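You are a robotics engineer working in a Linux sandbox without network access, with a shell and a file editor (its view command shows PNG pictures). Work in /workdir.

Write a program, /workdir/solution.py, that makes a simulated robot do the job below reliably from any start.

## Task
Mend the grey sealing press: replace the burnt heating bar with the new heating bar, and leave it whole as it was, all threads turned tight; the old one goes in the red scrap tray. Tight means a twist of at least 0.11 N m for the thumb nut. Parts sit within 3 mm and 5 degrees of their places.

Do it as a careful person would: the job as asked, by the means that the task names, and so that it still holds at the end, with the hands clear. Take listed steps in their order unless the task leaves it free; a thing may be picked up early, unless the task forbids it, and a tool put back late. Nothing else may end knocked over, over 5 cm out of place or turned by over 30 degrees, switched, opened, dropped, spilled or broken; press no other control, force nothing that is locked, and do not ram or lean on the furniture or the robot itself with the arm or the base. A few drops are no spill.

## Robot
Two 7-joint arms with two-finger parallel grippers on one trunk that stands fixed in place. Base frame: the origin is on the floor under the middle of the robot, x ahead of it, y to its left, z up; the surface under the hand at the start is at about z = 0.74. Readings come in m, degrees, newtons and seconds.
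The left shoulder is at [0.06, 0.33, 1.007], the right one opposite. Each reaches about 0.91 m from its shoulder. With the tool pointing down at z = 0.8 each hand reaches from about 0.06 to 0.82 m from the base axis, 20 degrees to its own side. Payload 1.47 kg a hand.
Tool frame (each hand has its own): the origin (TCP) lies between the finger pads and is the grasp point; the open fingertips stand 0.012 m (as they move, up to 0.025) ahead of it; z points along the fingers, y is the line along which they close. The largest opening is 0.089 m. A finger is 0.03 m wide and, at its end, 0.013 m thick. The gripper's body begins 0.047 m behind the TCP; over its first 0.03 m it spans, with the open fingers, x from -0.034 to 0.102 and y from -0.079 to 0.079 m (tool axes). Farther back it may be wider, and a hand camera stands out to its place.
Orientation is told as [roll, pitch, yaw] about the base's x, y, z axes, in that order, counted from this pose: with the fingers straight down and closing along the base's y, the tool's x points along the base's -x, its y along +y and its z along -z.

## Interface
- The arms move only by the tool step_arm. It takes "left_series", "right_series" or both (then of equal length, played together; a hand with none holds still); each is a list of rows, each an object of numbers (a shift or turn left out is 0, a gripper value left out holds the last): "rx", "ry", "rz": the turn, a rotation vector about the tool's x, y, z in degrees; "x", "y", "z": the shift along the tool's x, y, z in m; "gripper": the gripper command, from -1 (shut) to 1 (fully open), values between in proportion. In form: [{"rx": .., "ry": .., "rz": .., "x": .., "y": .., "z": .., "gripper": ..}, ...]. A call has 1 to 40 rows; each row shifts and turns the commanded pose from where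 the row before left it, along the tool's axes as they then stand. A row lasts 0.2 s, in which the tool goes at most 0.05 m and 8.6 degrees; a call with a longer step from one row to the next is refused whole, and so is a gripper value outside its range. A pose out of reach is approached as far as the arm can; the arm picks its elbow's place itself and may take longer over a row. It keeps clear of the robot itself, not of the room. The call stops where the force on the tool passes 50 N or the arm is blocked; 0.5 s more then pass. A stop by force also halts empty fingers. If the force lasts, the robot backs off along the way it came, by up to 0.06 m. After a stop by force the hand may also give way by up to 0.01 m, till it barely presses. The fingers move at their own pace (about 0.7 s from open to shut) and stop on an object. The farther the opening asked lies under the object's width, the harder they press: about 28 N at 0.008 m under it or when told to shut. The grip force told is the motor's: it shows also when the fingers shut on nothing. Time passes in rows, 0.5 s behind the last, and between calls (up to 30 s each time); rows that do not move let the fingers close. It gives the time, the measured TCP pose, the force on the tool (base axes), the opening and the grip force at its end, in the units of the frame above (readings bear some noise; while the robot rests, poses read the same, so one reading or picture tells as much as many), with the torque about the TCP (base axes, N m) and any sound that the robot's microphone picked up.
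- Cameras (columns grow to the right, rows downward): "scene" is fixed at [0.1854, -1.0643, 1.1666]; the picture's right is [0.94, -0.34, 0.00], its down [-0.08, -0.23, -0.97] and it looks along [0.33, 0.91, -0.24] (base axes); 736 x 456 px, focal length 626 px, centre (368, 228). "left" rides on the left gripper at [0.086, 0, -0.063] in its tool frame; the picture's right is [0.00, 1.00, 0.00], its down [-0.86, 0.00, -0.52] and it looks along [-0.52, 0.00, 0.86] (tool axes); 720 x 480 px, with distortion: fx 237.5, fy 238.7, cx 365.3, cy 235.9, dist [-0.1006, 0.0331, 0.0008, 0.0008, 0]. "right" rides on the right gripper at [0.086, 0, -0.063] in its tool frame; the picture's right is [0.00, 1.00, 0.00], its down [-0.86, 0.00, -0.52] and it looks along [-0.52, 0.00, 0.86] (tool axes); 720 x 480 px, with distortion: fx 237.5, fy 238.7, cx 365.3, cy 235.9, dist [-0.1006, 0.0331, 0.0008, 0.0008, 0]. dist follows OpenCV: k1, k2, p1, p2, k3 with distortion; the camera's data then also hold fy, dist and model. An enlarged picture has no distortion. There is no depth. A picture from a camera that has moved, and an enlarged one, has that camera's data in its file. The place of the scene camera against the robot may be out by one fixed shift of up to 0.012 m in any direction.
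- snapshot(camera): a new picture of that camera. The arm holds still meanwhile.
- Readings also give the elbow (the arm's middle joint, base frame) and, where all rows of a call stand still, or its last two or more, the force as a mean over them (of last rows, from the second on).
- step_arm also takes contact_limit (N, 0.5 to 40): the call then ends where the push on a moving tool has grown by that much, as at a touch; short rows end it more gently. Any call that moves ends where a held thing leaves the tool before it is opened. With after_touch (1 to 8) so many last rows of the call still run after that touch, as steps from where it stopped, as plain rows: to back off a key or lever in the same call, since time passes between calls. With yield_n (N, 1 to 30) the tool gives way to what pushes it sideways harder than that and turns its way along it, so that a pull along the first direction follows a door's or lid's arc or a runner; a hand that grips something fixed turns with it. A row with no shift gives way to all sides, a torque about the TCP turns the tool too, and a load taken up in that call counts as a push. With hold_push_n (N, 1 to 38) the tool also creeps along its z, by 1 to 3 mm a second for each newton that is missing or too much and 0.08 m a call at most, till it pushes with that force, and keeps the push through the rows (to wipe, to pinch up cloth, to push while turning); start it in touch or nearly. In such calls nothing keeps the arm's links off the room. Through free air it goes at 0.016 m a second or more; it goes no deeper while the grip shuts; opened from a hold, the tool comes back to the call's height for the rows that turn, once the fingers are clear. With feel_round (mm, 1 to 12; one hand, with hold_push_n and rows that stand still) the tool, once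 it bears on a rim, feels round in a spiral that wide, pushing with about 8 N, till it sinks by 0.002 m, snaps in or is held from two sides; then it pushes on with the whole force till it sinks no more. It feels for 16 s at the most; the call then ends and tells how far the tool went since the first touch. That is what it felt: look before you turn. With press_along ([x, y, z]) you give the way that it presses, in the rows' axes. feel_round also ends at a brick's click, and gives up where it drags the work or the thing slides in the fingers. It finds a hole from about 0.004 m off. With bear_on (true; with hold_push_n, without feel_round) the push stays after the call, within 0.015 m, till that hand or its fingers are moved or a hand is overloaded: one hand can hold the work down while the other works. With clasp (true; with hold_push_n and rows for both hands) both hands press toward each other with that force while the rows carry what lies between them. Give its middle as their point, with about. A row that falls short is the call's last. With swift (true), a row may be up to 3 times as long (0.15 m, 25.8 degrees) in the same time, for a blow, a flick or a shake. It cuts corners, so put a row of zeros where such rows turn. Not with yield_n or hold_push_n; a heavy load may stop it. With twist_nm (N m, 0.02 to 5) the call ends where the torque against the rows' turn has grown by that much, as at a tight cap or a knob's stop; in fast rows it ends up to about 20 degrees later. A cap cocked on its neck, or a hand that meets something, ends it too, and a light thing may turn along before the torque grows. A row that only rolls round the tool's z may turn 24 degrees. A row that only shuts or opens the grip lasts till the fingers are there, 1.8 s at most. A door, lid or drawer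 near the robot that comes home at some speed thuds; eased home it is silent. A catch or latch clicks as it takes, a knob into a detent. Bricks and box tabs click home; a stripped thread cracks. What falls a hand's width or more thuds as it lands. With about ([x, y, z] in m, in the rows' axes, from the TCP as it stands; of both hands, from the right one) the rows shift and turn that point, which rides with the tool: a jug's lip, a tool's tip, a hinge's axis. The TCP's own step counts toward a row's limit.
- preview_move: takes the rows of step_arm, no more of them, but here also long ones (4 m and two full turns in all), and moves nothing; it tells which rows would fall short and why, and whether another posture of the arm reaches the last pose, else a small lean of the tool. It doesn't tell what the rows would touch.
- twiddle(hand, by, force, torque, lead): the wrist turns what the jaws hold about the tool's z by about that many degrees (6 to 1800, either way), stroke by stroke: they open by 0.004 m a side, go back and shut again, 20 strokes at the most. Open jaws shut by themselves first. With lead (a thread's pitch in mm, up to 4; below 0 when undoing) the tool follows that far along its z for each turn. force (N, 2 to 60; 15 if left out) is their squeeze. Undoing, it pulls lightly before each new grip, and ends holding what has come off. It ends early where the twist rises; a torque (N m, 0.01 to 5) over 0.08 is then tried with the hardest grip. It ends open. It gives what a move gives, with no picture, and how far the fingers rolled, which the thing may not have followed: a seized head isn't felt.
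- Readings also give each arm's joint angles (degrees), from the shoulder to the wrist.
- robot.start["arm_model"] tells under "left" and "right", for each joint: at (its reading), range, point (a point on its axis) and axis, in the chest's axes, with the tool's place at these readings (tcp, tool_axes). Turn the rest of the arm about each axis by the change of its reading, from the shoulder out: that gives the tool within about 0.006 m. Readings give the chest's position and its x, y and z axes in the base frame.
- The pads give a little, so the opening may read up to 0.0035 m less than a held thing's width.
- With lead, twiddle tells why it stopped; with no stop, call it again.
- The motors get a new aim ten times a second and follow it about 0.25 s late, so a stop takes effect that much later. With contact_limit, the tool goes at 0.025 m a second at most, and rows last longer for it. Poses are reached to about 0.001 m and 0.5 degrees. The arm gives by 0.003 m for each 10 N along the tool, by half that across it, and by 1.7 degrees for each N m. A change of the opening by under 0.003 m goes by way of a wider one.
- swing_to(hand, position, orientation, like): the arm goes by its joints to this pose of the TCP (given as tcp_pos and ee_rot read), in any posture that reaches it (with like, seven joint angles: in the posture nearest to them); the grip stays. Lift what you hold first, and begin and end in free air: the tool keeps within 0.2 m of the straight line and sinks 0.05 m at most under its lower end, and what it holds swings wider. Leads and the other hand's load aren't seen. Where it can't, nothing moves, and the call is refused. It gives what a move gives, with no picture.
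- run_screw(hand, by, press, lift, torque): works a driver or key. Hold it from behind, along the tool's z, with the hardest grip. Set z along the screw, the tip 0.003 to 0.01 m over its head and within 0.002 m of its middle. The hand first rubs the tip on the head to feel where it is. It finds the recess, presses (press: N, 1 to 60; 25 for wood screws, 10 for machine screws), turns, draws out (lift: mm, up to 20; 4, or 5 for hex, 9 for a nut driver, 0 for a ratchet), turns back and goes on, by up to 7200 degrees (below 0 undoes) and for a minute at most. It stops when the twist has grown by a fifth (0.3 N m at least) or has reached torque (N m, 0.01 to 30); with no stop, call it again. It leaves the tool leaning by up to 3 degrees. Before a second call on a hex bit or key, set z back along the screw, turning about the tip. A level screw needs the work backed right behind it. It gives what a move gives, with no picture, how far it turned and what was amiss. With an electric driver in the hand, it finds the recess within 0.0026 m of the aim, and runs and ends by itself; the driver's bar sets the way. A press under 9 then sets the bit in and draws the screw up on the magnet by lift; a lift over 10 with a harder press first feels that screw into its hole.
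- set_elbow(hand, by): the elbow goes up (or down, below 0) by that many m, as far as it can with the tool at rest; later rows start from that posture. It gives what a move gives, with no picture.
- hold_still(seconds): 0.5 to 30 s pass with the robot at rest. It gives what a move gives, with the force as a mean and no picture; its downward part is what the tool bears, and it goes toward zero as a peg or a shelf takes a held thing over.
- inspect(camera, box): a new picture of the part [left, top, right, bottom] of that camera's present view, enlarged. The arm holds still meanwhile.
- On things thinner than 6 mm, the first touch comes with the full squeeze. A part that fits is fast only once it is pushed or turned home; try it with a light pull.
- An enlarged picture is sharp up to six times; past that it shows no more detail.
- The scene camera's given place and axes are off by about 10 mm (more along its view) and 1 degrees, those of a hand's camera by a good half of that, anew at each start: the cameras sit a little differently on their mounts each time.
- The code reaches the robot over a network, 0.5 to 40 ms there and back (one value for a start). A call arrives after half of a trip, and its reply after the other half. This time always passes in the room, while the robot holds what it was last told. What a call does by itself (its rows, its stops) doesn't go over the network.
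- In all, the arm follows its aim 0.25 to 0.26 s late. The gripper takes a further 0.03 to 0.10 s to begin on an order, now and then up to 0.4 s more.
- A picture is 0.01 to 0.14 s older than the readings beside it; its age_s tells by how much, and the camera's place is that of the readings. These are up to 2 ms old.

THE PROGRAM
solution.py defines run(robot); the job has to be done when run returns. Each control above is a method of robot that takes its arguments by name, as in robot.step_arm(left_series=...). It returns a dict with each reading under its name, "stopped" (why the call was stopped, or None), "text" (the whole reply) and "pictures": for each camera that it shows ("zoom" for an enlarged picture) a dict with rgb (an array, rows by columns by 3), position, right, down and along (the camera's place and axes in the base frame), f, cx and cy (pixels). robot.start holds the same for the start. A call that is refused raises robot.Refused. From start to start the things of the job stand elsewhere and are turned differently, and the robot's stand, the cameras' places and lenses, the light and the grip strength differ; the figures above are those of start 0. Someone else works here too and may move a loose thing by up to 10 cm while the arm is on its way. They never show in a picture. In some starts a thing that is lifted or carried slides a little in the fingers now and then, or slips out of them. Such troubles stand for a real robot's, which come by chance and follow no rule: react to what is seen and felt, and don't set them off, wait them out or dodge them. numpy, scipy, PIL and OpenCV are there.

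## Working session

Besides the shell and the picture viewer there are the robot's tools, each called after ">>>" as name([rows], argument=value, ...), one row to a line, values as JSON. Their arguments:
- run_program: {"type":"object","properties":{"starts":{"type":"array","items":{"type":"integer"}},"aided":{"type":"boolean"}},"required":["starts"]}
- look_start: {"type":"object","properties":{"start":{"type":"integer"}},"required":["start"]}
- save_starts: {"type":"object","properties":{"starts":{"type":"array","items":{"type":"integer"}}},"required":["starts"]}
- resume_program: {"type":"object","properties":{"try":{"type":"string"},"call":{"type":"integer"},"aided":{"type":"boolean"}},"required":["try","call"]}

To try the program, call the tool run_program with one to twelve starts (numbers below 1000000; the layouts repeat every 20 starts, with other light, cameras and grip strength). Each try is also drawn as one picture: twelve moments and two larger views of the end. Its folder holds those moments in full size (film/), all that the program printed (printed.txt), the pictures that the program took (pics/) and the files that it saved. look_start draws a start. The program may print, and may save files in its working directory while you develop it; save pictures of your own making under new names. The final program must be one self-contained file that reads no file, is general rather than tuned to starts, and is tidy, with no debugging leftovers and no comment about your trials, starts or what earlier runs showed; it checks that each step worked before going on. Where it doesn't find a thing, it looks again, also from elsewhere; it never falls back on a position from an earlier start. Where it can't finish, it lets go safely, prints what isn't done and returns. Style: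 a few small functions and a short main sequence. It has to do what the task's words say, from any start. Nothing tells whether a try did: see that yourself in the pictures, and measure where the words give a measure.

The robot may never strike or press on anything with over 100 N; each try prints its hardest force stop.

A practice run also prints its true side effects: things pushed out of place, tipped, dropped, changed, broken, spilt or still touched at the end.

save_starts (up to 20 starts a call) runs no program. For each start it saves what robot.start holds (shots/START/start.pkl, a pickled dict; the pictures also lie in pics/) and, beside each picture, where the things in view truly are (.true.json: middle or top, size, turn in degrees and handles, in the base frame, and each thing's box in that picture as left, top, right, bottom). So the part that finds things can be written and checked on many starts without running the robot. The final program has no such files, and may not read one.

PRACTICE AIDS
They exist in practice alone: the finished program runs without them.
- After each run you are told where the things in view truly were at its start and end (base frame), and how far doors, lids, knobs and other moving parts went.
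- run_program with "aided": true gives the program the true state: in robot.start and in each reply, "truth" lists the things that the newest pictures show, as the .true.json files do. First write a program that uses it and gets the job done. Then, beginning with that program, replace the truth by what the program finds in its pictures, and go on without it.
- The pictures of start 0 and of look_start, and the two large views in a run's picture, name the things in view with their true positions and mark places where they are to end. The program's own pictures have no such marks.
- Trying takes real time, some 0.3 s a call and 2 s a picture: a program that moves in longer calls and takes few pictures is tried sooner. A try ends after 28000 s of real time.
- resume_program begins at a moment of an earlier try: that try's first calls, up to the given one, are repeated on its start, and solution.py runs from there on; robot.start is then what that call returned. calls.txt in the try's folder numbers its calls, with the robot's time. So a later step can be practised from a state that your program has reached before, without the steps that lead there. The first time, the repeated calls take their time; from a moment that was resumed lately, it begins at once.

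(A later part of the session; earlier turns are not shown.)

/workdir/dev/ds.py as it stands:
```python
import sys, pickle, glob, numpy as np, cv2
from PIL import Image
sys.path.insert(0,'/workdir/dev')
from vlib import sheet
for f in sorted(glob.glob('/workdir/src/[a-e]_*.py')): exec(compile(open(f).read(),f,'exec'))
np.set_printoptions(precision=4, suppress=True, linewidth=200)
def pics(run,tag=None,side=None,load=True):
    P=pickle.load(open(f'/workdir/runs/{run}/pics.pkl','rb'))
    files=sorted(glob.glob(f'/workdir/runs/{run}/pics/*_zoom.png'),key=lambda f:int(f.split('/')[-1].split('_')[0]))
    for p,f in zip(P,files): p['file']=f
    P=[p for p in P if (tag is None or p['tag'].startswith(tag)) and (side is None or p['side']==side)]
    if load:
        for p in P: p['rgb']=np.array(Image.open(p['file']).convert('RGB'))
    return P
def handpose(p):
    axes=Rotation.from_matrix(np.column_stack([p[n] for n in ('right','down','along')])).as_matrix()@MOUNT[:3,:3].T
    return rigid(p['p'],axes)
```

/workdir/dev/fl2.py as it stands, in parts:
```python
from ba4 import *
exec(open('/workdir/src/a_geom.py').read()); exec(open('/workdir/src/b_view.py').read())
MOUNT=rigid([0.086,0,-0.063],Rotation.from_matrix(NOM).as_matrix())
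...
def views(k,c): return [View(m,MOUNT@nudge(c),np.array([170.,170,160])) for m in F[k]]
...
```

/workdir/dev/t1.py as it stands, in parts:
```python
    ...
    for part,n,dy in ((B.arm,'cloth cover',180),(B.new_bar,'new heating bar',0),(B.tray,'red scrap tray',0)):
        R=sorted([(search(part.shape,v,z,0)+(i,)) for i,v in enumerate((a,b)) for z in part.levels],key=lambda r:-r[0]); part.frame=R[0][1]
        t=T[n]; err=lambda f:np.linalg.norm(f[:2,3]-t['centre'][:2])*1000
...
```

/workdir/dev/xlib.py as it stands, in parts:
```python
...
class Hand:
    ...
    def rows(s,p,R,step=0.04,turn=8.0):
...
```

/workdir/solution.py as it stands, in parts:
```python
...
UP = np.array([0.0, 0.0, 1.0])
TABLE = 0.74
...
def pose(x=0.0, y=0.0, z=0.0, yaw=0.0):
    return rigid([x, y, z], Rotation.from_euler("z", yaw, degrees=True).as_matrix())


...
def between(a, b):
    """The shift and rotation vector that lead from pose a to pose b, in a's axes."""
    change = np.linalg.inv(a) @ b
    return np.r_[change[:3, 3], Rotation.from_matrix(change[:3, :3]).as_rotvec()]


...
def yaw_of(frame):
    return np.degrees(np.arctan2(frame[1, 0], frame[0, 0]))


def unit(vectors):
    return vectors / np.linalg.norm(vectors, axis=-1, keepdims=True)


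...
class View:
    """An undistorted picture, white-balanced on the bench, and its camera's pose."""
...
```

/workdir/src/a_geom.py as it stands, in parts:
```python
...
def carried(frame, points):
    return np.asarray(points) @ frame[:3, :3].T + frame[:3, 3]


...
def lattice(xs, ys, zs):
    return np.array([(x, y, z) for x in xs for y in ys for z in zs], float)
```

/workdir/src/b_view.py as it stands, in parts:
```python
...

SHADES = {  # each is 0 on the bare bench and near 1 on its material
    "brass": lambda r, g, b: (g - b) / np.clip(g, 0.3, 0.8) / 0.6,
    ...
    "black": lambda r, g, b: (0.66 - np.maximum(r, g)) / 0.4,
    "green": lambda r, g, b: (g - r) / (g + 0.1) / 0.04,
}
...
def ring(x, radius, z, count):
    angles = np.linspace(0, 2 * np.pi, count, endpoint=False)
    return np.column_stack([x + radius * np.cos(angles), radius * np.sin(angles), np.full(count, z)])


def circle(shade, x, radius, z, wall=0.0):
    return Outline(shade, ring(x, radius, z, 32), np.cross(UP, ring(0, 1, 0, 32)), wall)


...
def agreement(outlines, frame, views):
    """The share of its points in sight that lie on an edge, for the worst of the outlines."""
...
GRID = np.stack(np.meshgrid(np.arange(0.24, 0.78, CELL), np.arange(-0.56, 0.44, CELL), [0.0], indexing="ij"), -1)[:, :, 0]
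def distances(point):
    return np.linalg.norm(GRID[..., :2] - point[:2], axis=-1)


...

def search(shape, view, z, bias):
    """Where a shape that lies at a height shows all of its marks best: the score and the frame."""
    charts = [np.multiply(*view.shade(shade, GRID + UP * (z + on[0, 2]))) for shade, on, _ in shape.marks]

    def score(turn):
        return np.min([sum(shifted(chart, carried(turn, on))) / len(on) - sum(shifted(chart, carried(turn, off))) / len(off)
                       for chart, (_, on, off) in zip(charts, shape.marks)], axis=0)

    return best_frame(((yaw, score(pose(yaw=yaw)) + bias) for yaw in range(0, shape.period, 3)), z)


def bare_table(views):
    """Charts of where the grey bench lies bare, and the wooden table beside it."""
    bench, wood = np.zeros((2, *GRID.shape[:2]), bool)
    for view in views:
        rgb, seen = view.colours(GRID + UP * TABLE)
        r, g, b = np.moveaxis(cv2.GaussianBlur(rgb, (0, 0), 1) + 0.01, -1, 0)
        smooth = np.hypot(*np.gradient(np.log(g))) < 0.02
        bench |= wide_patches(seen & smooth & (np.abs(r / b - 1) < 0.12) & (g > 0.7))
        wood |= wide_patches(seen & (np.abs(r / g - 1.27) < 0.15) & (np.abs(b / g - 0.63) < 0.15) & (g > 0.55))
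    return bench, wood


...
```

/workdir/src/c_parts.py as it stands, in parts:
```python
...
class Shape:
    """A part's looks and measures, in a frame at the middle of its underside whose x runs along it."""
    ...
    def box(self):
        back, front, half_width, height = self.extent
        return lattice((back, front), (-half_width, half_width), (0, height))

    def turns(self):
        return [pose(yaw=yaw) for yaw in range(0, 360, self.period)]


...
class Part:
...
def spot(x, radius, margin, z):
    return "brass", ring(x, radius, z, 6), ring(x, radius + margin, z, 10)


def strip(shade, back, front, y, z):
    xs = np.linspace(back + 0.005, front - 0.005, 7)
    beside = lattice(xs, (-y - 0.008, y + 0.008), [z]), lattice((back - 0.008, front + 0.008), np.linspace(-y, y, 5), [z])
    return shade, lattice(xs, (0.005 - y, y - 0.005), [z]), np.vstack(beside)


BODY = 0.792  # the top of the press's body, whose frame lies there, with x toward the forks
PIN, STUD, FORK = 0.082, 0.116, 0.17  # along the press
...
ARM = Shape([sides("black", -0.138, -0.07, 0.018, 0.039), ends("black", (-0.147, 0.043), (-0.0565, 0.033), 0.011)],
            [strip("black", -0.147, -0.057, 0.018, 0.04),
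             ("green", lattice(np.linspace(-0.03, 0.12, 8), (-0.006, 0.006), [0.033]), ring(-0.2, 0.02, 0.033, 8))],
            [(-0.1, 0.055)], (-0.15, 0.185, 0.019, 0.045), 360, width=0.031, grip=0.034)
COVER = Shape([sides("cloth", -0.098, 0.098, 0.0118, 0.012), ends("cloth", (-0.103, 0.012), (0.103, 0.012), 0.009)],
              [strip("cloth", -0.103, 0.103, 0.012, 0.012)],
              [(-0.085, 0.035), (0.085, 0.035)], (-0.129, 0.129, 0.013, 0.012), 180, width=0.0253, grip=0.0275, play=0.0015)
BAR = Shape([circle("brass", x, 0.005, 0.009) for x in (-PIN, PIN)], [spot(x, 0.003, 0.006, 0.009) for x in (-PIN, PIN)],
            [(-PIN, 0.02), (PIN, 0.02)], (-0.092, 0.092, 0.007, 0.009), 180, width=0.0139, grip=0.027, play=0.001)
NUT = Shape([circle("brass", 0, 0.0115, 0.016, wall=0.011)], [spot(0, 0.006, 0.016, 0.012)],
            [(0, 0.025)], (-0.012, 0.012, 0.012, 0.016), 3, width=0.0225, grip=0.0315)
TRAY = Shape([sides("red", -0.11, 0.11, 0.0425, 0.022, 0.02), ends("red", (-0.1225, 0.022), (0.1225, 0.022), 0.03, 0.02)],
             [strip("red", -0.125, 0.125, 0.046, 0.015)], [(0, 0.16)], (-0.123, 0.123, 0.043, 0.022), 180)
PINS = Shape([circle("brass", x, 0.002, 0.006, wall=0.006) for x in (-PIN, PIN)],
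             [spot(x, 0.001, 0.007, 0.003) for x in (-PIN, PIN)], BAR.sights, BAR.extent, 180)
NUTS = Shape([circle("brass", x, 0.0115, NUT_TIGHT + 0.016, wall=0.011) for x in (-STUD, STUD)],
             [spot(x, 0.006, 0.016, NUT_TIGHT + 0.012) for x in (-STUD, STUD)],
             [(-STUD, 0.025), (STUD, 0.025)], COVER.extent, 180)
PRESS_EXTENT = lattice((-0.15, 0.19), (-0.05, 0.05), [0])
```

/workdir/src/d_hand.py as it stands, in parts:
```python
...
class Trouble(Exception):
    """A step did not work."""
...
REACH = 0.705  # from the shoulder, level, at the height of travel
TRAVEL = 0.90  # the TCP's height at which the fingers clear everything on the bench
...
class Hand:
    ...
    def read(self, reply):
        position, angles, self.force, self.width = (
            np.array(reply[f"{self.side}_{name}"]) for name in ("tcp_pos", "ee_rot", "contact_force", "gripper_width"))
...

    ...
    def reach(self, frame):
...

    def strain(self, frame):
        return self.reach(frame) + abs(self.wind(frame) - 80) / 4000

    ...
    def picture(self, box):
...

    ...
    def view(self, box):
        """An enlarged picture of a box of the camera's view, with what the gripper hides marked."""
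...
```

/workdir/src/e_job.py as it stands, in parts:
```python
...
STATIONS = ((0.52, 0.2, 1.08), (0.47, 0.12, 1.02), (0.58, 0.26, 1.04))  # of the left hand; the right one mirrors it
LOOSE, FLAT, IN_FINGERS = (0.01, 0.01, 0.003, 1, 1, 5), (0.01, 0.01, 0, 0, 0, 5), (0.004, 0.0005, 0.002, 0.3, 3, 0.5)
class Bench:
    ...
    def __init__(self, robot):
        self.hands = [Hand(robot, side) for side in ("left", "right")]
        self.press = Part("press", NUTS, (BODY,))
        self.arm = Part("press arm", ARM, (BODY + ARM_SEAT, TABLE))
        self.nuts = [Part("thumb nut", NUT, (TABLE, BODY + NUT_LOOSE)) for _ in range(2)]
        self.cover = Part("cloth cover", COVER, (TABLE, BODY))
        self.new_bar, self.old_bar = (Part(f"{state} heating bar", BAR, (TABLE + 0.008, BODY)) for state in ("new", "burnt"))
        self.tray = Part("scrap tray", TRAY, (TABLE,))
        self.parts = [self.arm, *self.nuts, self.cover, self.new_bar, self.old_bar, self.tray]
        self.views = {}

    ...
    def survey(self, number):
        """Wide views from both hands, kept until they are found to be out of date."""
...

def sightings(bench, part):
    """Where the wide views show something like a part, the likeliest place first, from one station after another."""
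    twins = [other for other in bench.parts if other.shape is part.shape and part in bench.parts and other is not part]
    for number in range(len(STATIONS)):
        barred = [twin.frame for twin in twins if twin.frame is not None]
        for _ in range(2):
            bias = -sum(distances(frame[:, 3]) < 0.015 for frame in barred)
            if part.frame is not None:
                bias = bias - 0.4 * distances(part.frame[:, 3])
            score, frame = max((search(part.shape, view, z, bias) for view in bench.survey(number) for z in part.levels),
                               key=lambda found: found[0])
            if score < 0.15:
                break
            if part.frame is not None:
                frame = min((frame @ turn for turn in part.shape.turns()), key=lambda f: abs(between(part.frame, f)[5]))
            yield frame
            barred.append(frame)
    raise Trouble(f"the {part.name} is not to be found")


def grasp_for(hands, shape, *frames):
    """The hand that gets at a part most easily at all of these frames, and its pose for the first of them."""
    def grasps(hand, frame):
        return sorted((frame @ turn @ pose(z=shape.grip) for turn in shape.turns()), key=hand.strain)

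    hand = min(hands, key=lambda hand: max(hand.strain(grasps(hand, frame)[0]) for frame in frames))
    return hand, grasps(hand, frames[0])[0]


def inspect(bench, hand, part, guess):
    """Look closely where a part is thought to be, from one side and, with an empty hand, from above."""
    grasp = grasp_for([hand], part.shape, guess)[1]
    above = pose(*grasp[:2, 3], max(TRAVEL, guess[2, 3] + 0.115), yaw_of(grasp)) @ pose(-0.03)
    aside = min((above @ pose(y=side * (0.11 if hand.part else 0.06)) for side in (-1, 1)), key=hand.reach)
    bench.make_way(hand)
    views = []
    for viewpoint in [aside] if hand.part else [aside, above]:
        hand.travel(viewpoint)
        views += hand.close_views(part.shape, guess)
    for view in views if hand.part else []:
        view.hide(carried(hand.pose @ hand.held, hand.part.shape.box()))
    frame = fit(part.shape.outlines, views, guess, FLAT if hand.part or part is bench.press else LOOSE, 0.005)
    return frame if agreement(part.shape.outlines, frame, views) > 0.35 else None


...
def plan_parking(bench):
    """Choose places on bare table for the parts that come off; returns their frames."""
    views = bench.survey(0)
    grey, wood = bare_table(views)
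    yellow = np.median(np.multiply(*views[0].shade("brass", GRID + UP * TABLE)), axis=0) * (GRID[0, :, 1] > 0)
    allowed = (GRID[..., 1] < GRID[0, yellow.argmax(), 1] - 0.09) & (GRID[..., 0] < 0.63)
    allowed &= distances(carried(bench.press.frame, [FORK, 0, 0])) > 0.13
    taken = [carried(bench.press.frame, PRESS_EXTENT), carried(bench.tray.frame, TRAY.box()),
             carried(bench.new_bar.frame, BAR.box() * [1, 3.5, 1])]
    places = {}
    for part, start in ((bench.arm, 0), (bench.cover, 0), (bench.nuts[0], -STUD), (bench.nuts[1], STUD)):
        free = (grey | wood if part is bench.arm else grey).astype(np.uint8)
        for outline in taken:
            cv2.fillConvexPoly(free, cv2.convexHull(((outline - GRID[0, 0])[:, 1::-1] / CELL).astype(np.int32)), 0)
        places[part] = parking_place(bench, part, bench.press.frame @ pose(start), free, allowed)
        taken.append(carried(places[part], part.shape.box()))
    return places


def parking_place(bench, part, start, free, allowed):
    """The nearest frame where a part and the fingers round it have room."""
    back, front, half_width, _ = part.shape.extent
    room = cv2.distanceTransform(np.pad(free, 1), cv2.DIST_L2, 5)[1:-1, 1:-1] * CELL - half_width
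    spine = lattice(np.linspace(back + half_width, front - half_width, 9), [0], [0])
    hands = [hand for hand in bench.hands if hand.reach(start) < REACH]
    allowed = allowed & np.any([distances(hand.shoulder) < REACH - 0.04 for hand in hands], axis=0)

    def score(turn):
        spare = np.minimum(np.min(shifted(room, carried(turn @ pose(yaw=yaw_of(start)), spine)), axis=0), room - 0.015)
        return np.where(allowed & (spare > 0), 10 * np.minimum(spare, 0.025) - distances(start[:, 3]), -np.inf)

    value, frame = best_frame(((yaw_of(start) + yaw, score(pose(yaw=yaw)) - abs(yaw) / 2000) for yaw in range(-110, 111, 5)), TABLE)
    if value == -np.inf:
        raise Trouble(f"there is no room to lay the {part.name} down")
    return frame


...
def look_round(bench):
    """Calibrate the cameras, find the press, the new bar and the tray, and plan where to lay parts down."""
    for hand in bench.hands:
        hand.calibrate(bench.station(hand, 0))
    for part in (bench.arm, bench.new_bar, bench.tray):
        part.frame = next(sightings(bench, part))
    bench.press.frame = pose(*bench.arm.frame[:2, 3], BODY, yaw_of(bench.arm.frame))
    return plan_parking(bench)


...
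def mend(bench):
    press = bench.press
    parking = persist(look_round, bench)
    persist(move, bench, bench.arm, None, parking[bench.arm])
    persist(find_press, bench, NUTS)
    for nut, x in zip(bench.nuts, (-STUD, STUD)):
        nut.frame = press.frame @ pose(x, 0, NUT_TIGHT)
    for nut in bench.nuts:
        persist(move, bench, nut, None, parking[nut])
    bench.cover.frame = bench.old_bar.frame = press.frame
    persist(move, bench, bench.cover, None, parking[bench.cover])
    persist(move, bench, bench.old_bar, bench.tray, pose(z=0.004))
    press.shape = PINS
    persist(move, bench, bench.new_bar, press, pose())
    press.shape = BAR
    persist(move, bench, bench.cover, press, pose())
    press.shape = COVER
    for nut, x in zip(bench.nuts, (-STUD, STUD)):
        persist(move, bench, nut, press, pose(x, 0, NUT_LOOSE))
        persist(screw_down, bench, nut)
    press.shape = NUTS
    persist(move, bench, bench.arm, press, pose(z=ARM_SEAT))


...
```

View /workdir/m.png

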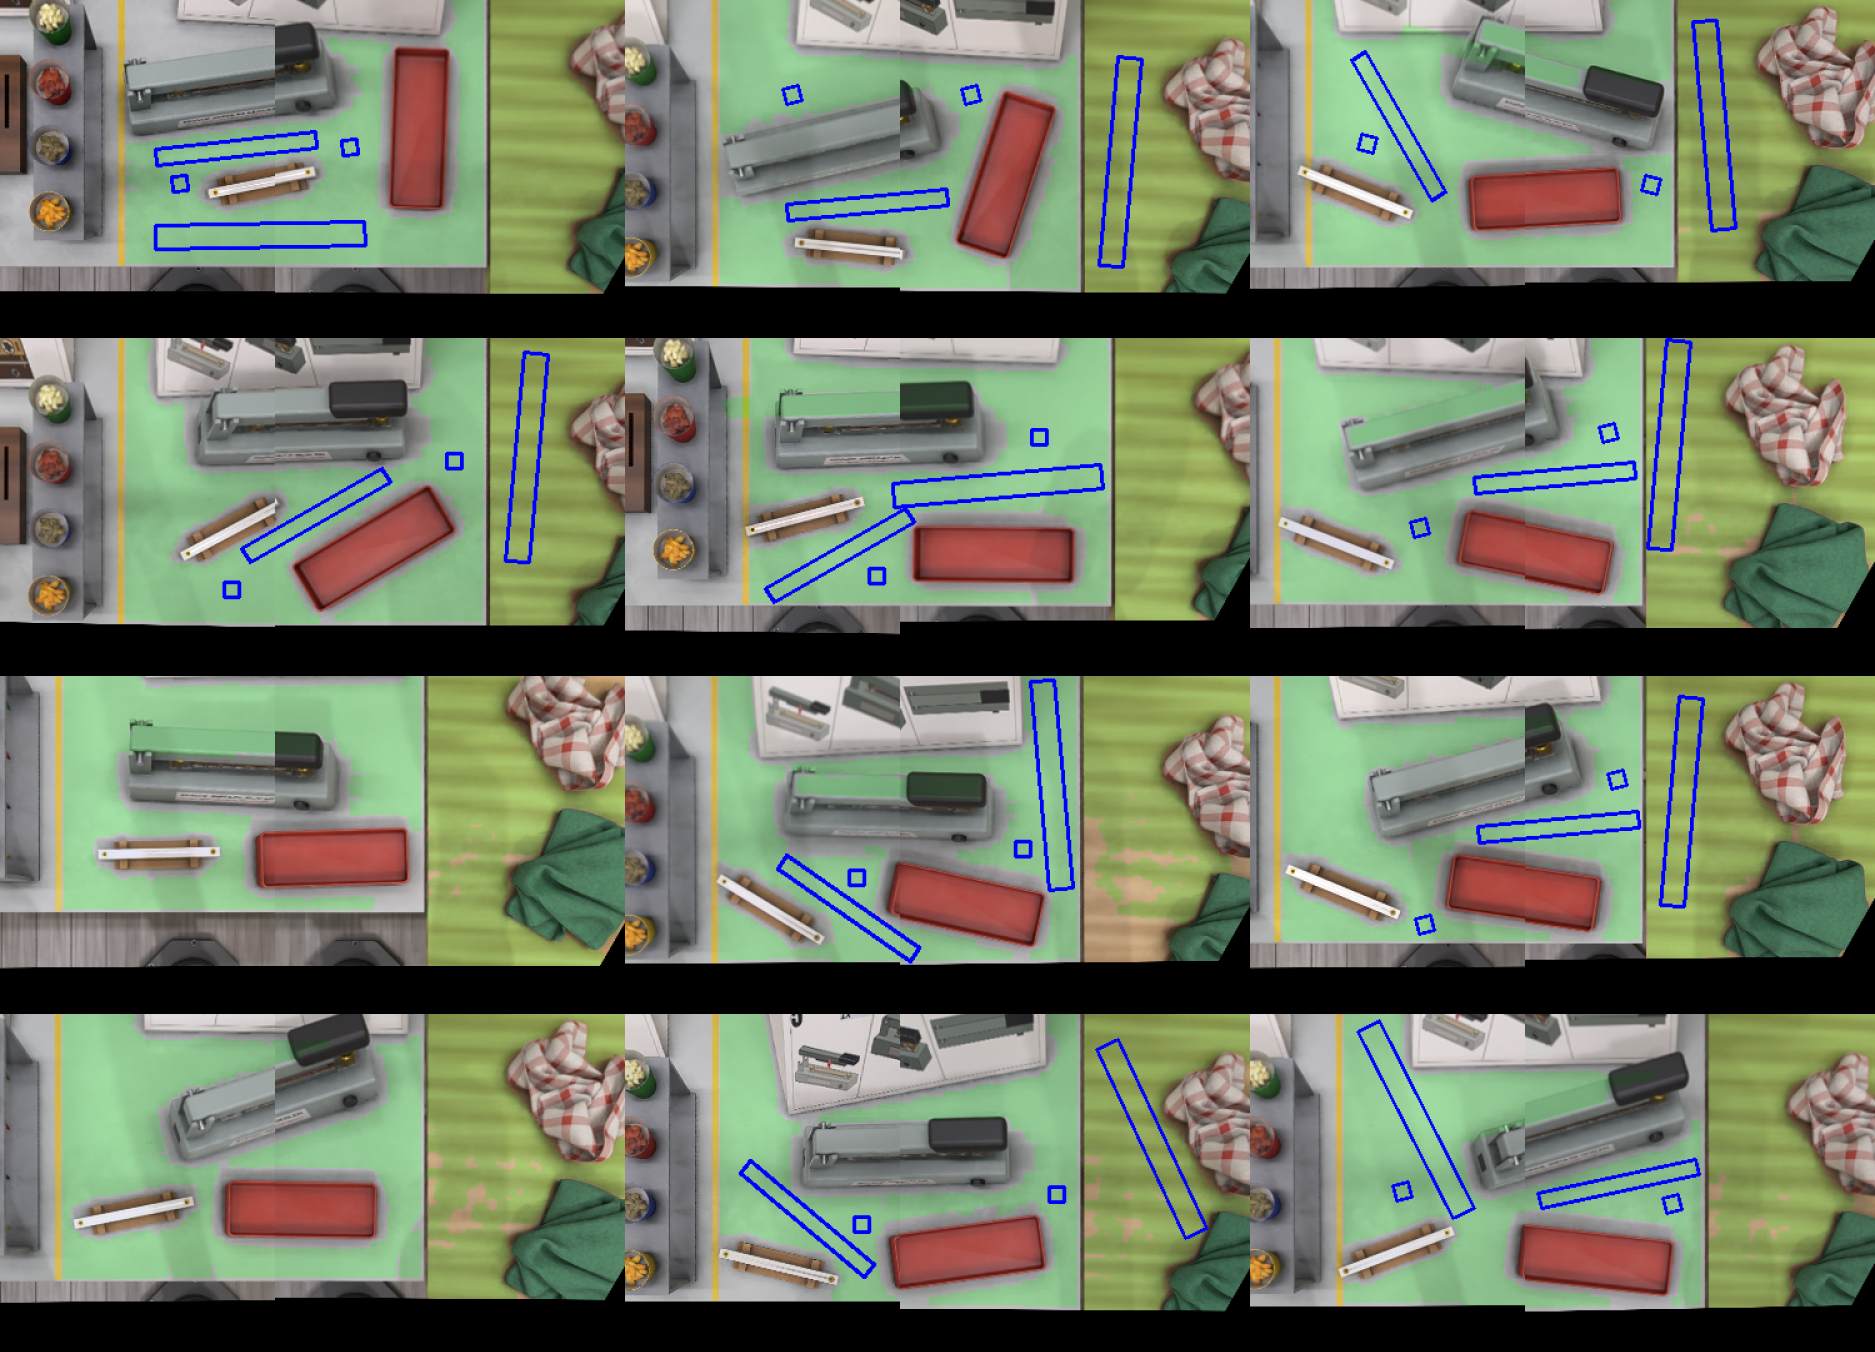

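```bash
cd /workdir/src && python - <<'EOF'
def sub(f,a,b):
    s=open(f).read(); assert a in s,(f,a); open(f,'w').write(s.replace(a,b))
sub('b_view.py','''def search(shape, view, z, bias):
    """Where a shape that lies at a height shows all of its marks best: the score and the frame."""
    charts = [np.multiply(*view.shade(shade, GRID + UP * (z + on[0, 2]))) for shade, on, _ in shape.marks]
''','''def chart_of(shade, views, z):
    """A shade over the level at a height, as the mean of the views that see each cell."""
    values, seen = zip(*(view.shade(shade, GRID + UP * z) for view in views))
    return np.sum(np.multiply(values, seen), axis=0) / np.maximum(np.sum(seen, axis=0, dtype=np.float32), 1)


def search(shape, views, z, bias):
    """Where a shape that lies at a height shows all of its marks best: the score and the frame."""
    charts = [chart_of(shade, views, z + on[0, 2]) for shade, on, _ in shape.marks]
''')
sub('b_view.py','''    "green":''','''    "pale": lambda r, g, b: (g - 0.8) / 0.6,
    "dim": lambda r, g, b: (1.1 - r) / 0.6,
    "green":''')
sub('b_view.py','''# each is 0 on the bare bench and near 1 on its material''','''# each is low on the bare bench and near 1 on its material''')
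sub('b_view.py','''(np.abs(r / g - 1.27) < 0.15) & (np.abs(b / g - 0.63) < 0.15) & (g > 0.55)''','''(np.abs(r / g - 1.25) < 0.22) & (np.abs(b / g - 0.65) < 0.18) & (g > 0.55)''')
sub('c_parts.py','''BAR = Shape([circle("brass", x, 0.005, 0.009) for x in (-PIN, PIN)], [spot(x, 0.003, 0.006, 0.009) for x in (-PIN, PIN)],
            [(-PIN, 0.02), (PIN, 0.02)], (-0.092, 0.092, 0.007, 0.009), 180, width=0.0139, grip=0.027, play=0.001)
''','''NEW_BAR, OLD_BAR = (
    Shape([circle("brass", x, 0.005, 0.009) for x in (-PIN, PIN)],
          [("brass", ring(x, 0.003, 0.009, 6), lattice(np.linspace(0.6 * x, 0.88 * x, 4), [0], [0.009])) for x in (-PIN, PIN)]
          + [strip(shade, -0.07, 0.07, 0.008, 0.009)],
          [(-PIN, 0.02), (PIN, 0.02)], (-0.092, 0.092, 0.007, 0.009), 180, width=0.0139, grip=0.027, play=0.001)
    for shade in ("pale", "dim"))
''')
sub('c_parts.py','BAR.sights, BAR.extent','NEW_BAR.sights, NEW_BAR.extent')
sub('e_job.py','''        self.new_bar, self.old_bar = (Part(f"{state} heating bar", BAR, (TABLE + 0.008, BODY)) for state in ("new", "burnt"))
''','''        self.new_bar = Part("new heating bar", NEW_BAR, (TABLE + 0.012, TABLE, BODY))
        self.old_bar = Part("burnt heating bar", OLD_BAR, (TABLE + 0.002, BODY))
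''')
sub('e_job.py','''        self.parts = [self.arm, *self.nuts, self.cover, self.new_bar, self.old_bar, self.tray]
''','')
sub('e_job.py','''    twins = [other for other in bench.parts if other.shape is part.shape and part in bench.parts and other is not part]
    for number in range(len(STATIONS)):
        barred = [twin.frame for twin in twins if twin.frame is not None]
''','''    for number in range(len(STATIONS)):
        barred = [nut.frame for nut in bench.nuts if part.shape is NUT and nut is not part]
''')
sub('e_job.py','''            score, frame = max((search(part.shape, view, z, bias) for view in bench.survey(number) for z in part.levels),
                               key=lambda found: found[0])
''','''            score, frame = max((search(part.shape, bench.survey(number), z, bias) for z in part.levels), key=lambda found: found[0])
''')
sub('e_job.py','''np.median(np.multiply(*views[0].shade("brass", GRID + UP * TABLE)), axis=0)''','''np.median(chart_of("brass", views, TABLE), axis=0)''')
sub('e_job.py','carried(bench.new_bar.frame, BAR.box()','carried(bench.new_bar.frame, NEW_BAR.box()')
sub('e_job.py','press.shape = BAR','press.shape = NEW_BAR')
sub('e_job.py','((bench.arm, 0), (bench.cover, 0),','((bench.cover, 0), (bench.arm, 0),')
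sub('e_job.py','room - 0.015)','room - 0.025)')
sub('e_job.py','10 * np.minimum(spare, 0.025)','15 * np.minimum(spare, 0.025)')
sub('../dev/t1.py',"R=sorted([(search(part.shape,v,z,0)+(i,)) for i,v in enumerate((a,b)) for z in part.levels],key=lambda r:-r[0]); part.frame=R[0][1]","R=sorted([search(part.shape,[a,b],z,0) for z in part.levels],key=lambda r:-r[0]); part.frame=R[0][1]; R.append(search(part.shape,[a,b],R[0][1][2,3],-1.*(distances(R[0][1][:,3])<0.04)))")
EOF
cd ../dev; python t1.py
```

```text
0 0.77:1 0.48:592 0.51:42 dyaw -2 z 0.804 | 0.53:3 0.30:386 0.28:6 0.22:405 dyaw 1 z 0.752 | 0.79:2 0.52:41 dyaw -1 z 0.740 7.7 2.4
there is no room to lay the cloth cover down
1 0.76:8 0.37:219 0.40:49 dyaw 2 z 0.804 | 0.57:0 0.25:578 0.24:6 0.23:645 dyaw 0 z 0.752 | 0.91:0 0.61:40 dyaw 0 z 0.740 8.3 0.7
2 0.74:0 0.42:401 0.49:43 dyaw -3 z 0.804 | 0.71:1 0.48:2 0.24:741 0.27:738 dyaw 1 z 0.752 | 0.87:0 0.66:39 dyaw 0 z 0.740 8.0 2.3
3 0.80:1 0.40:11 0.51:39 dyaw -2 z 0.804 | 0.61:0 0.26:393 0.22:343 0.27:393 dyaw -1 z 0.752 | 0.80:0 0.61:41 dyaw -1 z 0.740 8.0 1.9
4 0.80:0 0.50:547 0.55:42 dyaw -2 z 0.804 | 0.55:1 0.31:7 0.29:297 0.21:107 dyaw 0 z 0.752 | 0.87:2 0.72:38 dyaw 0 z 0.740 7.7 2.4
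5 0.78:5 0.44:431 0.43:46 dyaw 0 z 0.804 | 0.55:1 0.44:5 0.29:3 0.28:721 dyaw 0 z 0.752 | 0.80:0 0.62:40 dyaw -1 z 0.740 7.6 2.2
there is no room to lay the cloth cover down
6 0.71:9 0.38:461 0.39:59 dyaw 3 z 0.804 | 0.49:0 0.31:664 0.28:708 0.29:699 dyaw -1 z 0.752 | 0.74:2 0.56:41 dyaw 1 z 0.740 7.4 0.5
7 0.74:3 0.39:53 0.45:88 dyaw -2 z 0.804 | 0.40:9 0.33:2 0.28:3 0.25:733 dyaw 1 z 0.792 | 0.80:5 0.68:35 dyaw 0 z 0.740 7.5 2.6
there is no room to lay the thumb nut down
8 0.80:5 0.40:464 0.51:48 dyaw 0 z 0.804 | 0.57:1 0.44:3 0.44:1 0.28:714 dyaw 1 z 0.752 | 0.81:5 0.64:35 dyaw -1 z 0.740 7.6 1.8
9 0.80:5 0.42:457 0.46:72 dyaw 0 z 0.804 | 0.54:1 0.28:44 0.27:700 0.29:45 dyaw 1 z 0.752 | 0.85:2 0.67:40 dyaw 1 z 0.740 7.9 2.3
there is no room to lay the thumb nut down
10 0.69:4 0.47:62 0.44:49 dyaw -2 z 0.804 | 0.55:11 0.50:0 0.28:4 0.27:330 dyaw -2 z 0.792 | 0.81:3 0.61:38 dyaw 1 z 0.740 7.1 2.4
11 0.76:5 0.36:60 0.51:38 dyaw -4 z 0.804 | 0.65:0 0.43:6 0.34:10 0.23:760 dyaw 0 z 0.752 | 0.84:9 0.72:31 dyaw 0 z 0.740 7.6 2.3
```

View /workdir/m.png

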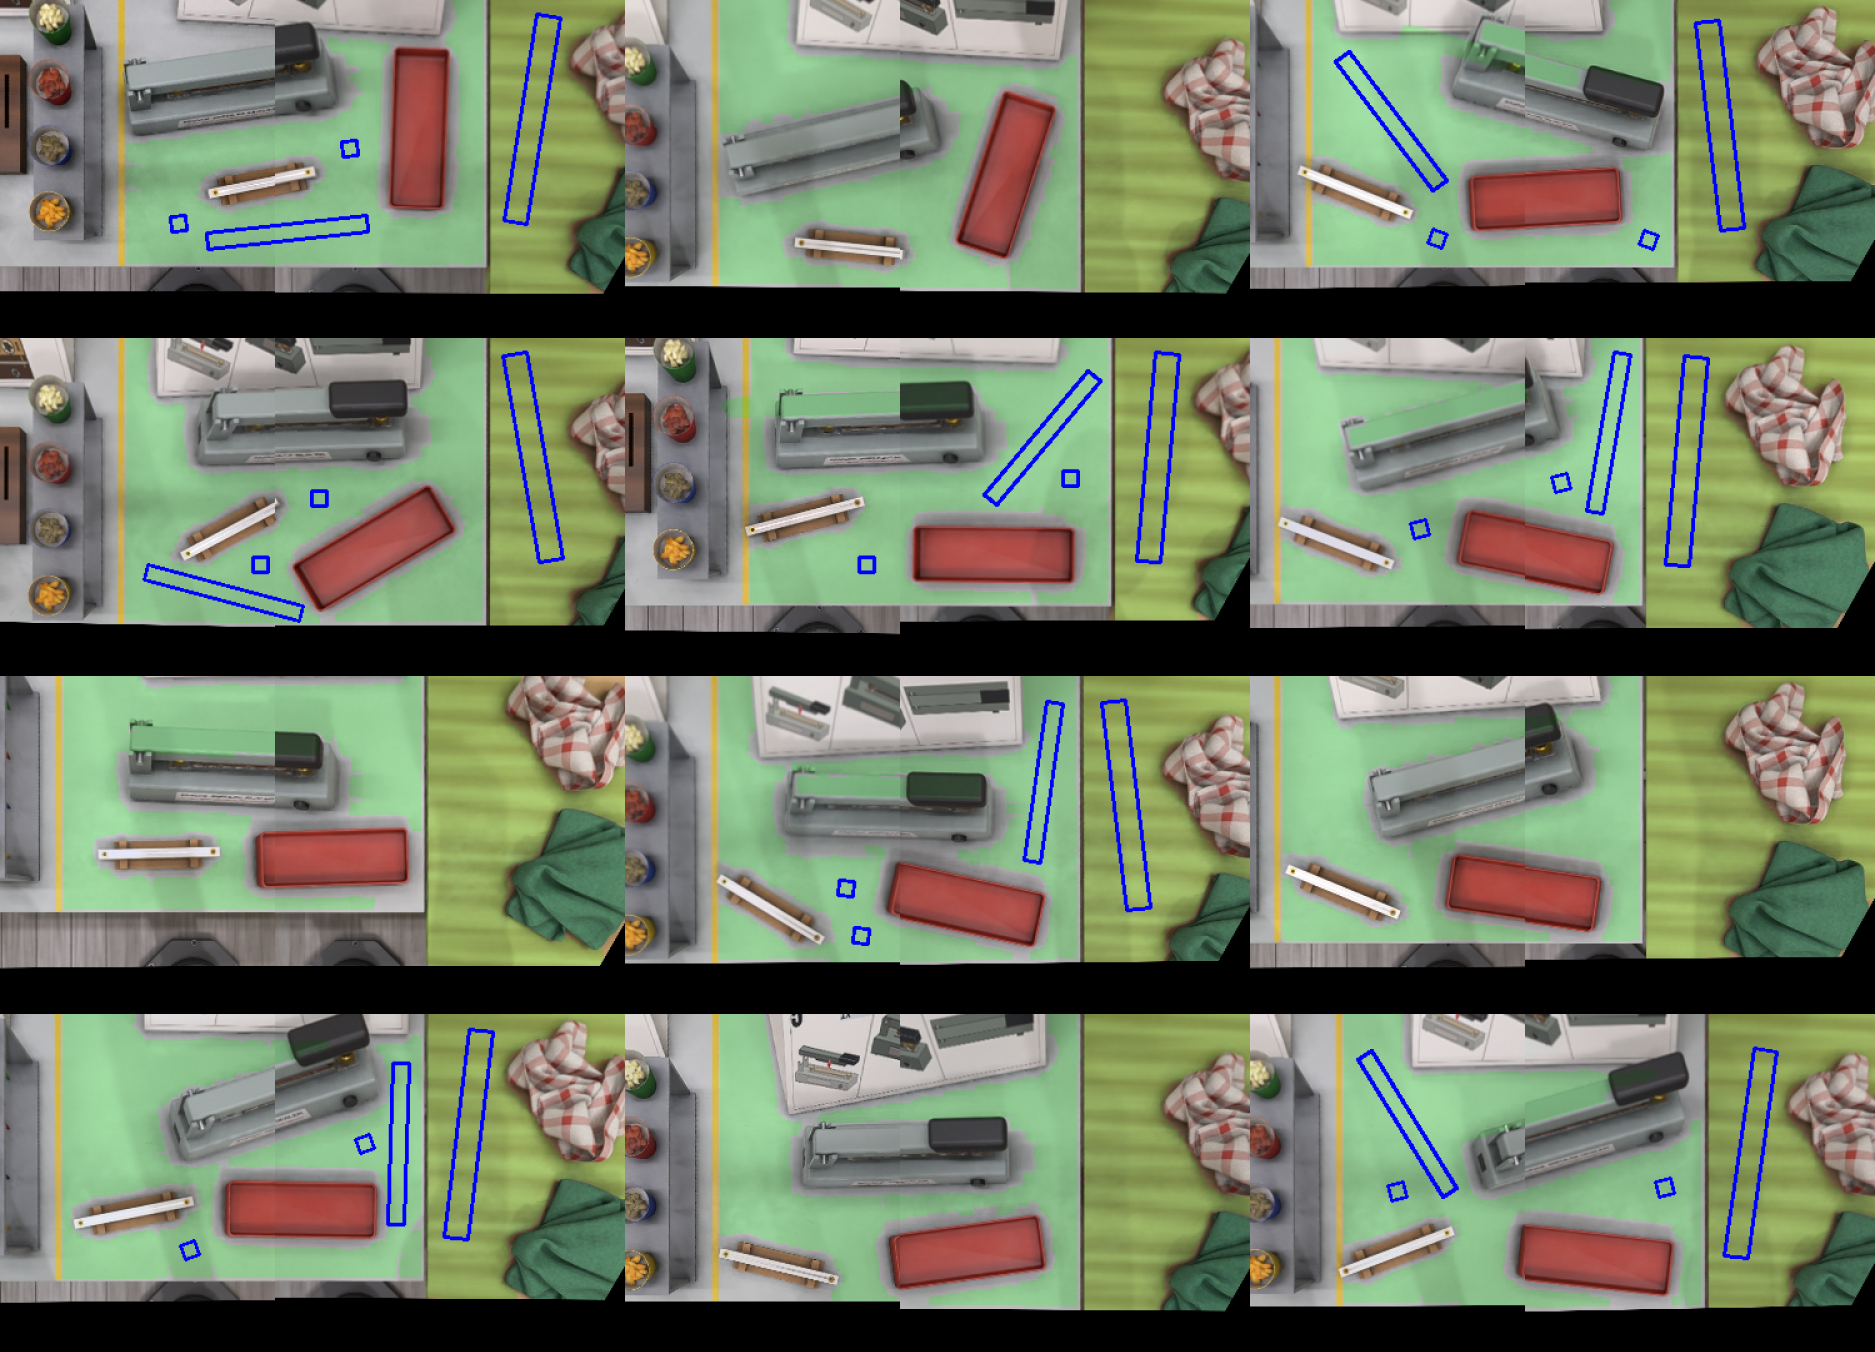

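```bash
cd /workdir/src && cat > ../dev/ed.py <<'EOF'
def sub(f,a,b):
    f='/workdir/src/'+f; s=open(f).read(); assert s.count(a)==1,(f,a,s.count(a)); open(f,'w').write(s.replace(a,b))
EOF
cd ../dev && python - <<'EOF'
from ed import sub
s=open('../src/e_job.py').read()
a=s.index('def sightings'); b=s.index('def grasp_for')
sub('e_job.py',s[a:b],'''def odds(bench, part, z, barred):
    """A chart that favours places near a part's last one, and rules out those where it can't be."""
    chart = -sum(distances(frame[:, 3]) < 0.015 for frame in barred if abs(frame[2, 3] - z) < 0.007)
    if z >= BODY and part is not bench.press and bench.press.frame is not None:
        chart = chart - (distances(bench.press.frame[:, 3]) > 0.16)
    return chart if part.frame is None else chart - 0.4 * distances(part.frame[:, 3])


def sightings(bench, part):
    """Where the wide views show something like a part, the likeliest place first, from one station after another."""
    for number in range(len(STATIONS)):
        barred = [nut.frame for nut in bench.nuts if part.shape is NUT and nut is not part]
        for _ in range(2):
            found = [search(part.shape, bench.survey(number), z, odds(bench, part, z, barred)) for z in part.levels]
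            score, frame = max(found, key=lambda pair: pair[0])
            if score < 0.15:
                break
            if part.frame is not None:
                frame = min((frame @ turn for turn in part.shape.turns()), key=lambda f: abs(between(part.frame, f)[5]))
            yield frame
            barred.append(frame)
    raise Trouble(f"the {part.name} is not to be found")


''')
sub('e_job.py','''    above = pose(*grasp[:2, 3], max(TRAVEL, guess[2, 3] + 0.115), yaw_of(grasp)) @ pose(-0.03)
''','''    above = hand.nearest(pose(*grasp[:2, 3], TRAVEL, yaw_of(grasp)) @ pose(part.shape.sights[0][0] + 0.056))
''')
sub('d_hand.py','''    def strain(''','''    def nearest(self, frame):
        """A pose, drawn toward the shoulder as far as it is out of reach."""
        return pose(*unit(self.shoulder - frame[:2, 3]) * max(0, self.reach(frame) - REACH)) @ frame

    def strain(''')
sub('c_parts.py','[(0, 0.16)]','[(-0.085, 0.07), (0.085, 0.07)]')
sub('e_job.py','''    for part in (bench.arm, bench.new_bar, bench.tray):
        part.frame = next(sightings(bench, part))
    bench.press.frame = pose(*bench.arm.frame[:2, 3], BODY, yaw_of(bench.arm.frame))
''','''    bench.arm.frame = next(sightings(bench, bench.arm))
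    bench.press.frame = pose(*bench.arm.frame[:2, 3], BODY, yaw_of(bench.arm.frame))
    for part in (bench.new_bar, bench.tray):
        part.frame = next(sightings(bench, part))
''')
sub('e_job.py','(GRID[..., 0] < 0.63)','(GRID[..., 0] < 0.67)')
sub('e_job.py','REACH - 0.04','REACH - 0.02')
sub('e_job.py','''        free = (grey | wood if part is bench.arm else grey).astype(np.uint8)
''','''        free = cv2.dilate((grey | wood if part is bench.arm else grey).astype(np.uint8), np.ones((7, 7)))
''')
sub('e_job.py','room - 0.025)','room - 0.024)')
sub('c_parts.py','(-0.05, 0.05), [0])','(-0.046, 0.046), [0])')
sub('../dev/t1.py',"R=sorted([search(part.shape,[a,b],z,0) for z in part.levels],key=lambda r:-r[0]); part.frame=R[0][1]; R.append(search(part.shape,[a,b],R[0][1][2,3],-1.*(distances(R[0][1][:,3])<0.04)))","R=sorted([search(part.shape,[a,b],z,odds(B,part,z,[])) for z in part.levels],key=lambda r:-r[0]); part.frame=R[0][1]; B.press.frame=B.arm.frame")
EOF
python t1.py
cat > hook.py <<'EOF'


# ---- dev hook
import pickle, builtins, traceback
_log = open('log.txt', 'w')
def log(*a): builtins.print(*a, file=_log, flush=True)
def print(*a): log('PRINT', *a); builtins.print(f"[#{Spy.me.n}]", *a)
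np.set_printoptions(precision=4, suppress=True, linewidth=200)
class Spy:
    def __init__(s, robot): Spy.me = s; s.robot, s.start, s.Refused, s.n, s.pics, s.last, s.tag, s.truth, s.fits = robot, robot.start, robot.Refused, 0, [], robot.start, '', {}, []
    def __getattr__(s, name):
        def call(**k):
            s.n += 1; r = getattr(s.robot, name)(**k)
            if 'time_s' in r: s.last = r
            if r.get('truth'): s.truth = r['truth']
            if name == 'inspect':
                r['pictures']['zoom']['idx'] = len(s.pics); pic = dict(r['pictures']['zoom']); pic.pop('rgb'); side = k['camera']
                s.pics.append(dict(pic, n=s.n, tag=s.tag, side=side, box=k['box'], p=s.last.get(side + '_tcp_pos'), rot=s.last.get(side + '_ee_rot'), w=s.last.get(side + '_gripper_width'), truth=r.get('truth')))
            elif name == 'step_arm':
                side = 'left' if 'left_series' in k else 'right'; g = lambda n: np.array(r[side + '_' + n]); rows = k[side + '_series']
                opt = {a: b for a, b in k.items() if 'series' not in a}
                extra = [l[:160] for l in r['text'].split('\n') if not l.startswith(('left_', 'right_', 'chest', 'time', 'stopped')) and 'joints allow' not in l]
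                log(f"  #{s.n} t={r['time_s']} {side[0]} {len(rows)}{' g' if 'gripper' in rows[0] else ''} {opt or ''} p={g('tcp_pos')} r={g('ee_rot')} F={g('contact_force')} Tz={g('torque')[2]} w={g('gripper_width')} {'STOP ' + r['stopped'][:90] if r['stopped'] else ''} {extra or ''}")
            return r
        return call
def _fmt(f): return f"{(f[:3, 3] * 1000).round(1)} {Rotation.from_matrix(f[:3, :3]).as_euler('xyz', degrees=True).round(1)}"
_view_init = View.__init__
def _vi(self, picture, camera, tint): _view_init(self, picture, camera, tint); self.idx, self.tint, self.hidden = picture['idx'], tint, []
View.__init__ = _vi
_hide = View.hide
def _hd(self, points): _hide(self, points); self.hidden.append(points)
View.hide = _hd
_fit = fit
def fit(outlines, views, start, freedom, reach):
    frame = _fit(outlines, views, start, freedom, reach); s = Spy.me
    name = next((k for k, v in globals().items() if isinstance(v, Shape) and v.outlines is outlines), 'FINGERS')
    want = dict(ARM='cloth cover|press arm', COVER='cloth cover', NEW_BAR='new heating bar', OLD_BAR='burnt heating bar', NUT='thumb nut', TRAY='red scrap tray', PINS='grey press body', NUTS='thumb nut').get(name, '').split('|')
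    tr = [t for t in s.truth if t['name'] in want and 'centre' in t]
    log(f"FIT {len(s.fits)} {name} {'hand' if freedom is IN_FINGERS else 'flat' if freedom is FLAT else 'loose'} {_fmt(frame)} moved {(between(start, frame)[:3] * 1000).round(1)} agree {[round(float(agreement([o], frame, views)), 2) for o in outlines]}", [(t['centre'], t['yaw'], t['tilt']) for t in tr])
    s.fits.append(dict(name=name, start=start, frame=frame, freedom=freedom, n=s.n, views=[(v.idx, v.camera, v.tint, v.hidden) for v in views], truth=s.truth))
    return frame
_search = search
def search(shape, views, z, bias):
    r = _search(shape, views, z, bias); log('SEARCH', next(k for k, v in globals().items() if v is shape), '%.2f' % r[0], _fmt(r[1]), [v.idx for v in views]); return r
def _wrap(name):
    f = globals()[name]
    def g(*a, **k):
        log(f"STEP {name} #{Spy.me.n} t={Spy.me.last['time_s']}", [x.name if isinstance(x, Part) else x.side if isinstance(x, Hand) else _fmt(x) for x in a if isinstance(x, (Part, Hand, np.ndarray))])
        return f(*a, **k)
    globals()[name] = g
for _n in ('move', 'put', 'unscrew', 'screw_down'): _wrap(_n)
_run = run
def run(robot):
    s = Spy(robot)
    try: _run(s)
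    except Exception: log(traceback.format_exc()); raise
    finally: pickle.dump(s.pics, open('pics.pkl', 'wb')); pickle.dump(s.fits, open('fits.pkl', 'wb'))
EOF
cat > ../mk.sh <<'EOF'
#!/bin/bash
cd /workdir; cat src/[a-z]_*.py > solution.py; [ "$1" = final ] || cat dev/hook.py >> solution.py; python -m pyflakes solution.py 2>/dev/null; python -m py_compile solution.py && wc -l solution.py; rm -rf __pycache__
EOF
chmod +x ../mk.sh; ../mk.sh
```

```text
0 0.77:1 0.48:592 dyaw -2 z 0.804 | 0.53:3 0.28:6 0.16:222 dyaw 1 z 0.752 | 0.79:2 dyaw -1 z 0.740 4.4 1.7
1 0.76:8 0.37:219 dyaw 2 z 0.804 | 0.57:0 0.24:6 0.16:20 dyaw 0 z 0.752 | 0.91:0 dyaw 0 z 0.740 4.9 2.1
2 0.74:0 0.42:401 dyaw -3 z 0.804 | 0.71:1 0.48:2 0.12:236 dyaw 1 z 0.752 | 0.87:0 dyaw 0 z 0.740 5.4 2.5
3 0.80:1 0.40:11 dyaw -2 z 0.804 | 0.61:0 0.26:393 0.12:46 dyaw -1 z 0.752 | 0.80:0 dyaw -1 z 0.740 5.4 2.2
4 0.80:0 0.50:547 dyaw -2 z 0.804 | 0.55:1 0.31:7 0.15:41 dyaw 0 z 0.752 | 0.87:2 dyaw 0 z 0.740 4.4 1.8
5 0.78:5 0.44:431 dyaw 0 z 0.804 | 0.55:1 0.29:3 0.13:221 dyaw 0 z 0.752 | 0.80:0 dyaw -1 z 0.740 4.4 1.9
there is no room to lay the thumb nut down
6 0.71:9 0.38:461 dyaw 3 z 0.804 | 0.49:0 0.28:708 0.19:47 dyaw -1 z 0.752 | 0.74:2 dyaw 1 z 0.740 3.8 1.6
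7 0.74:3 0.39:53 dyaw -2 z 0.804 | 0.33:2 0.28:3 0.12:246 dyaw 1 z 0.752 | 0.80:5 dyaw 0 z 0.740 3.6 1.7
8 0.80:5 0.40:464 dyaw 0 z 0.804 | 0.57:1 0.44:3 0.15:313 dyaw 1 z 0.752 | 0.81:5 dyaw -1 z 0.740 3.5 1.6
9 0.80:5 0.42:457 dyaw 0 z 0.804 | 0.54:1 0.28:44 0.16:350 dyaw 1 z 0.752 | 0.85:2 dyaw 1 z 0.740 3.1 1.8
10 0.69:4 0.47:62 dyaw -2 z 0.804 | 0.50:0 0.28:4 0.13:328 dyaw -2 z 0.752 | 0.81:3 dyaw 1 z 0.740 4.2 1.7
11 0.76:5 0.36:60 dyaw -4 z 0.804 | 0.65:0 0.34:10 0.18:457 dyaw 0 z 0.752 | 0.84:9 dyaw 0 z 0.740 3.4 1.6
876 solution.py
```

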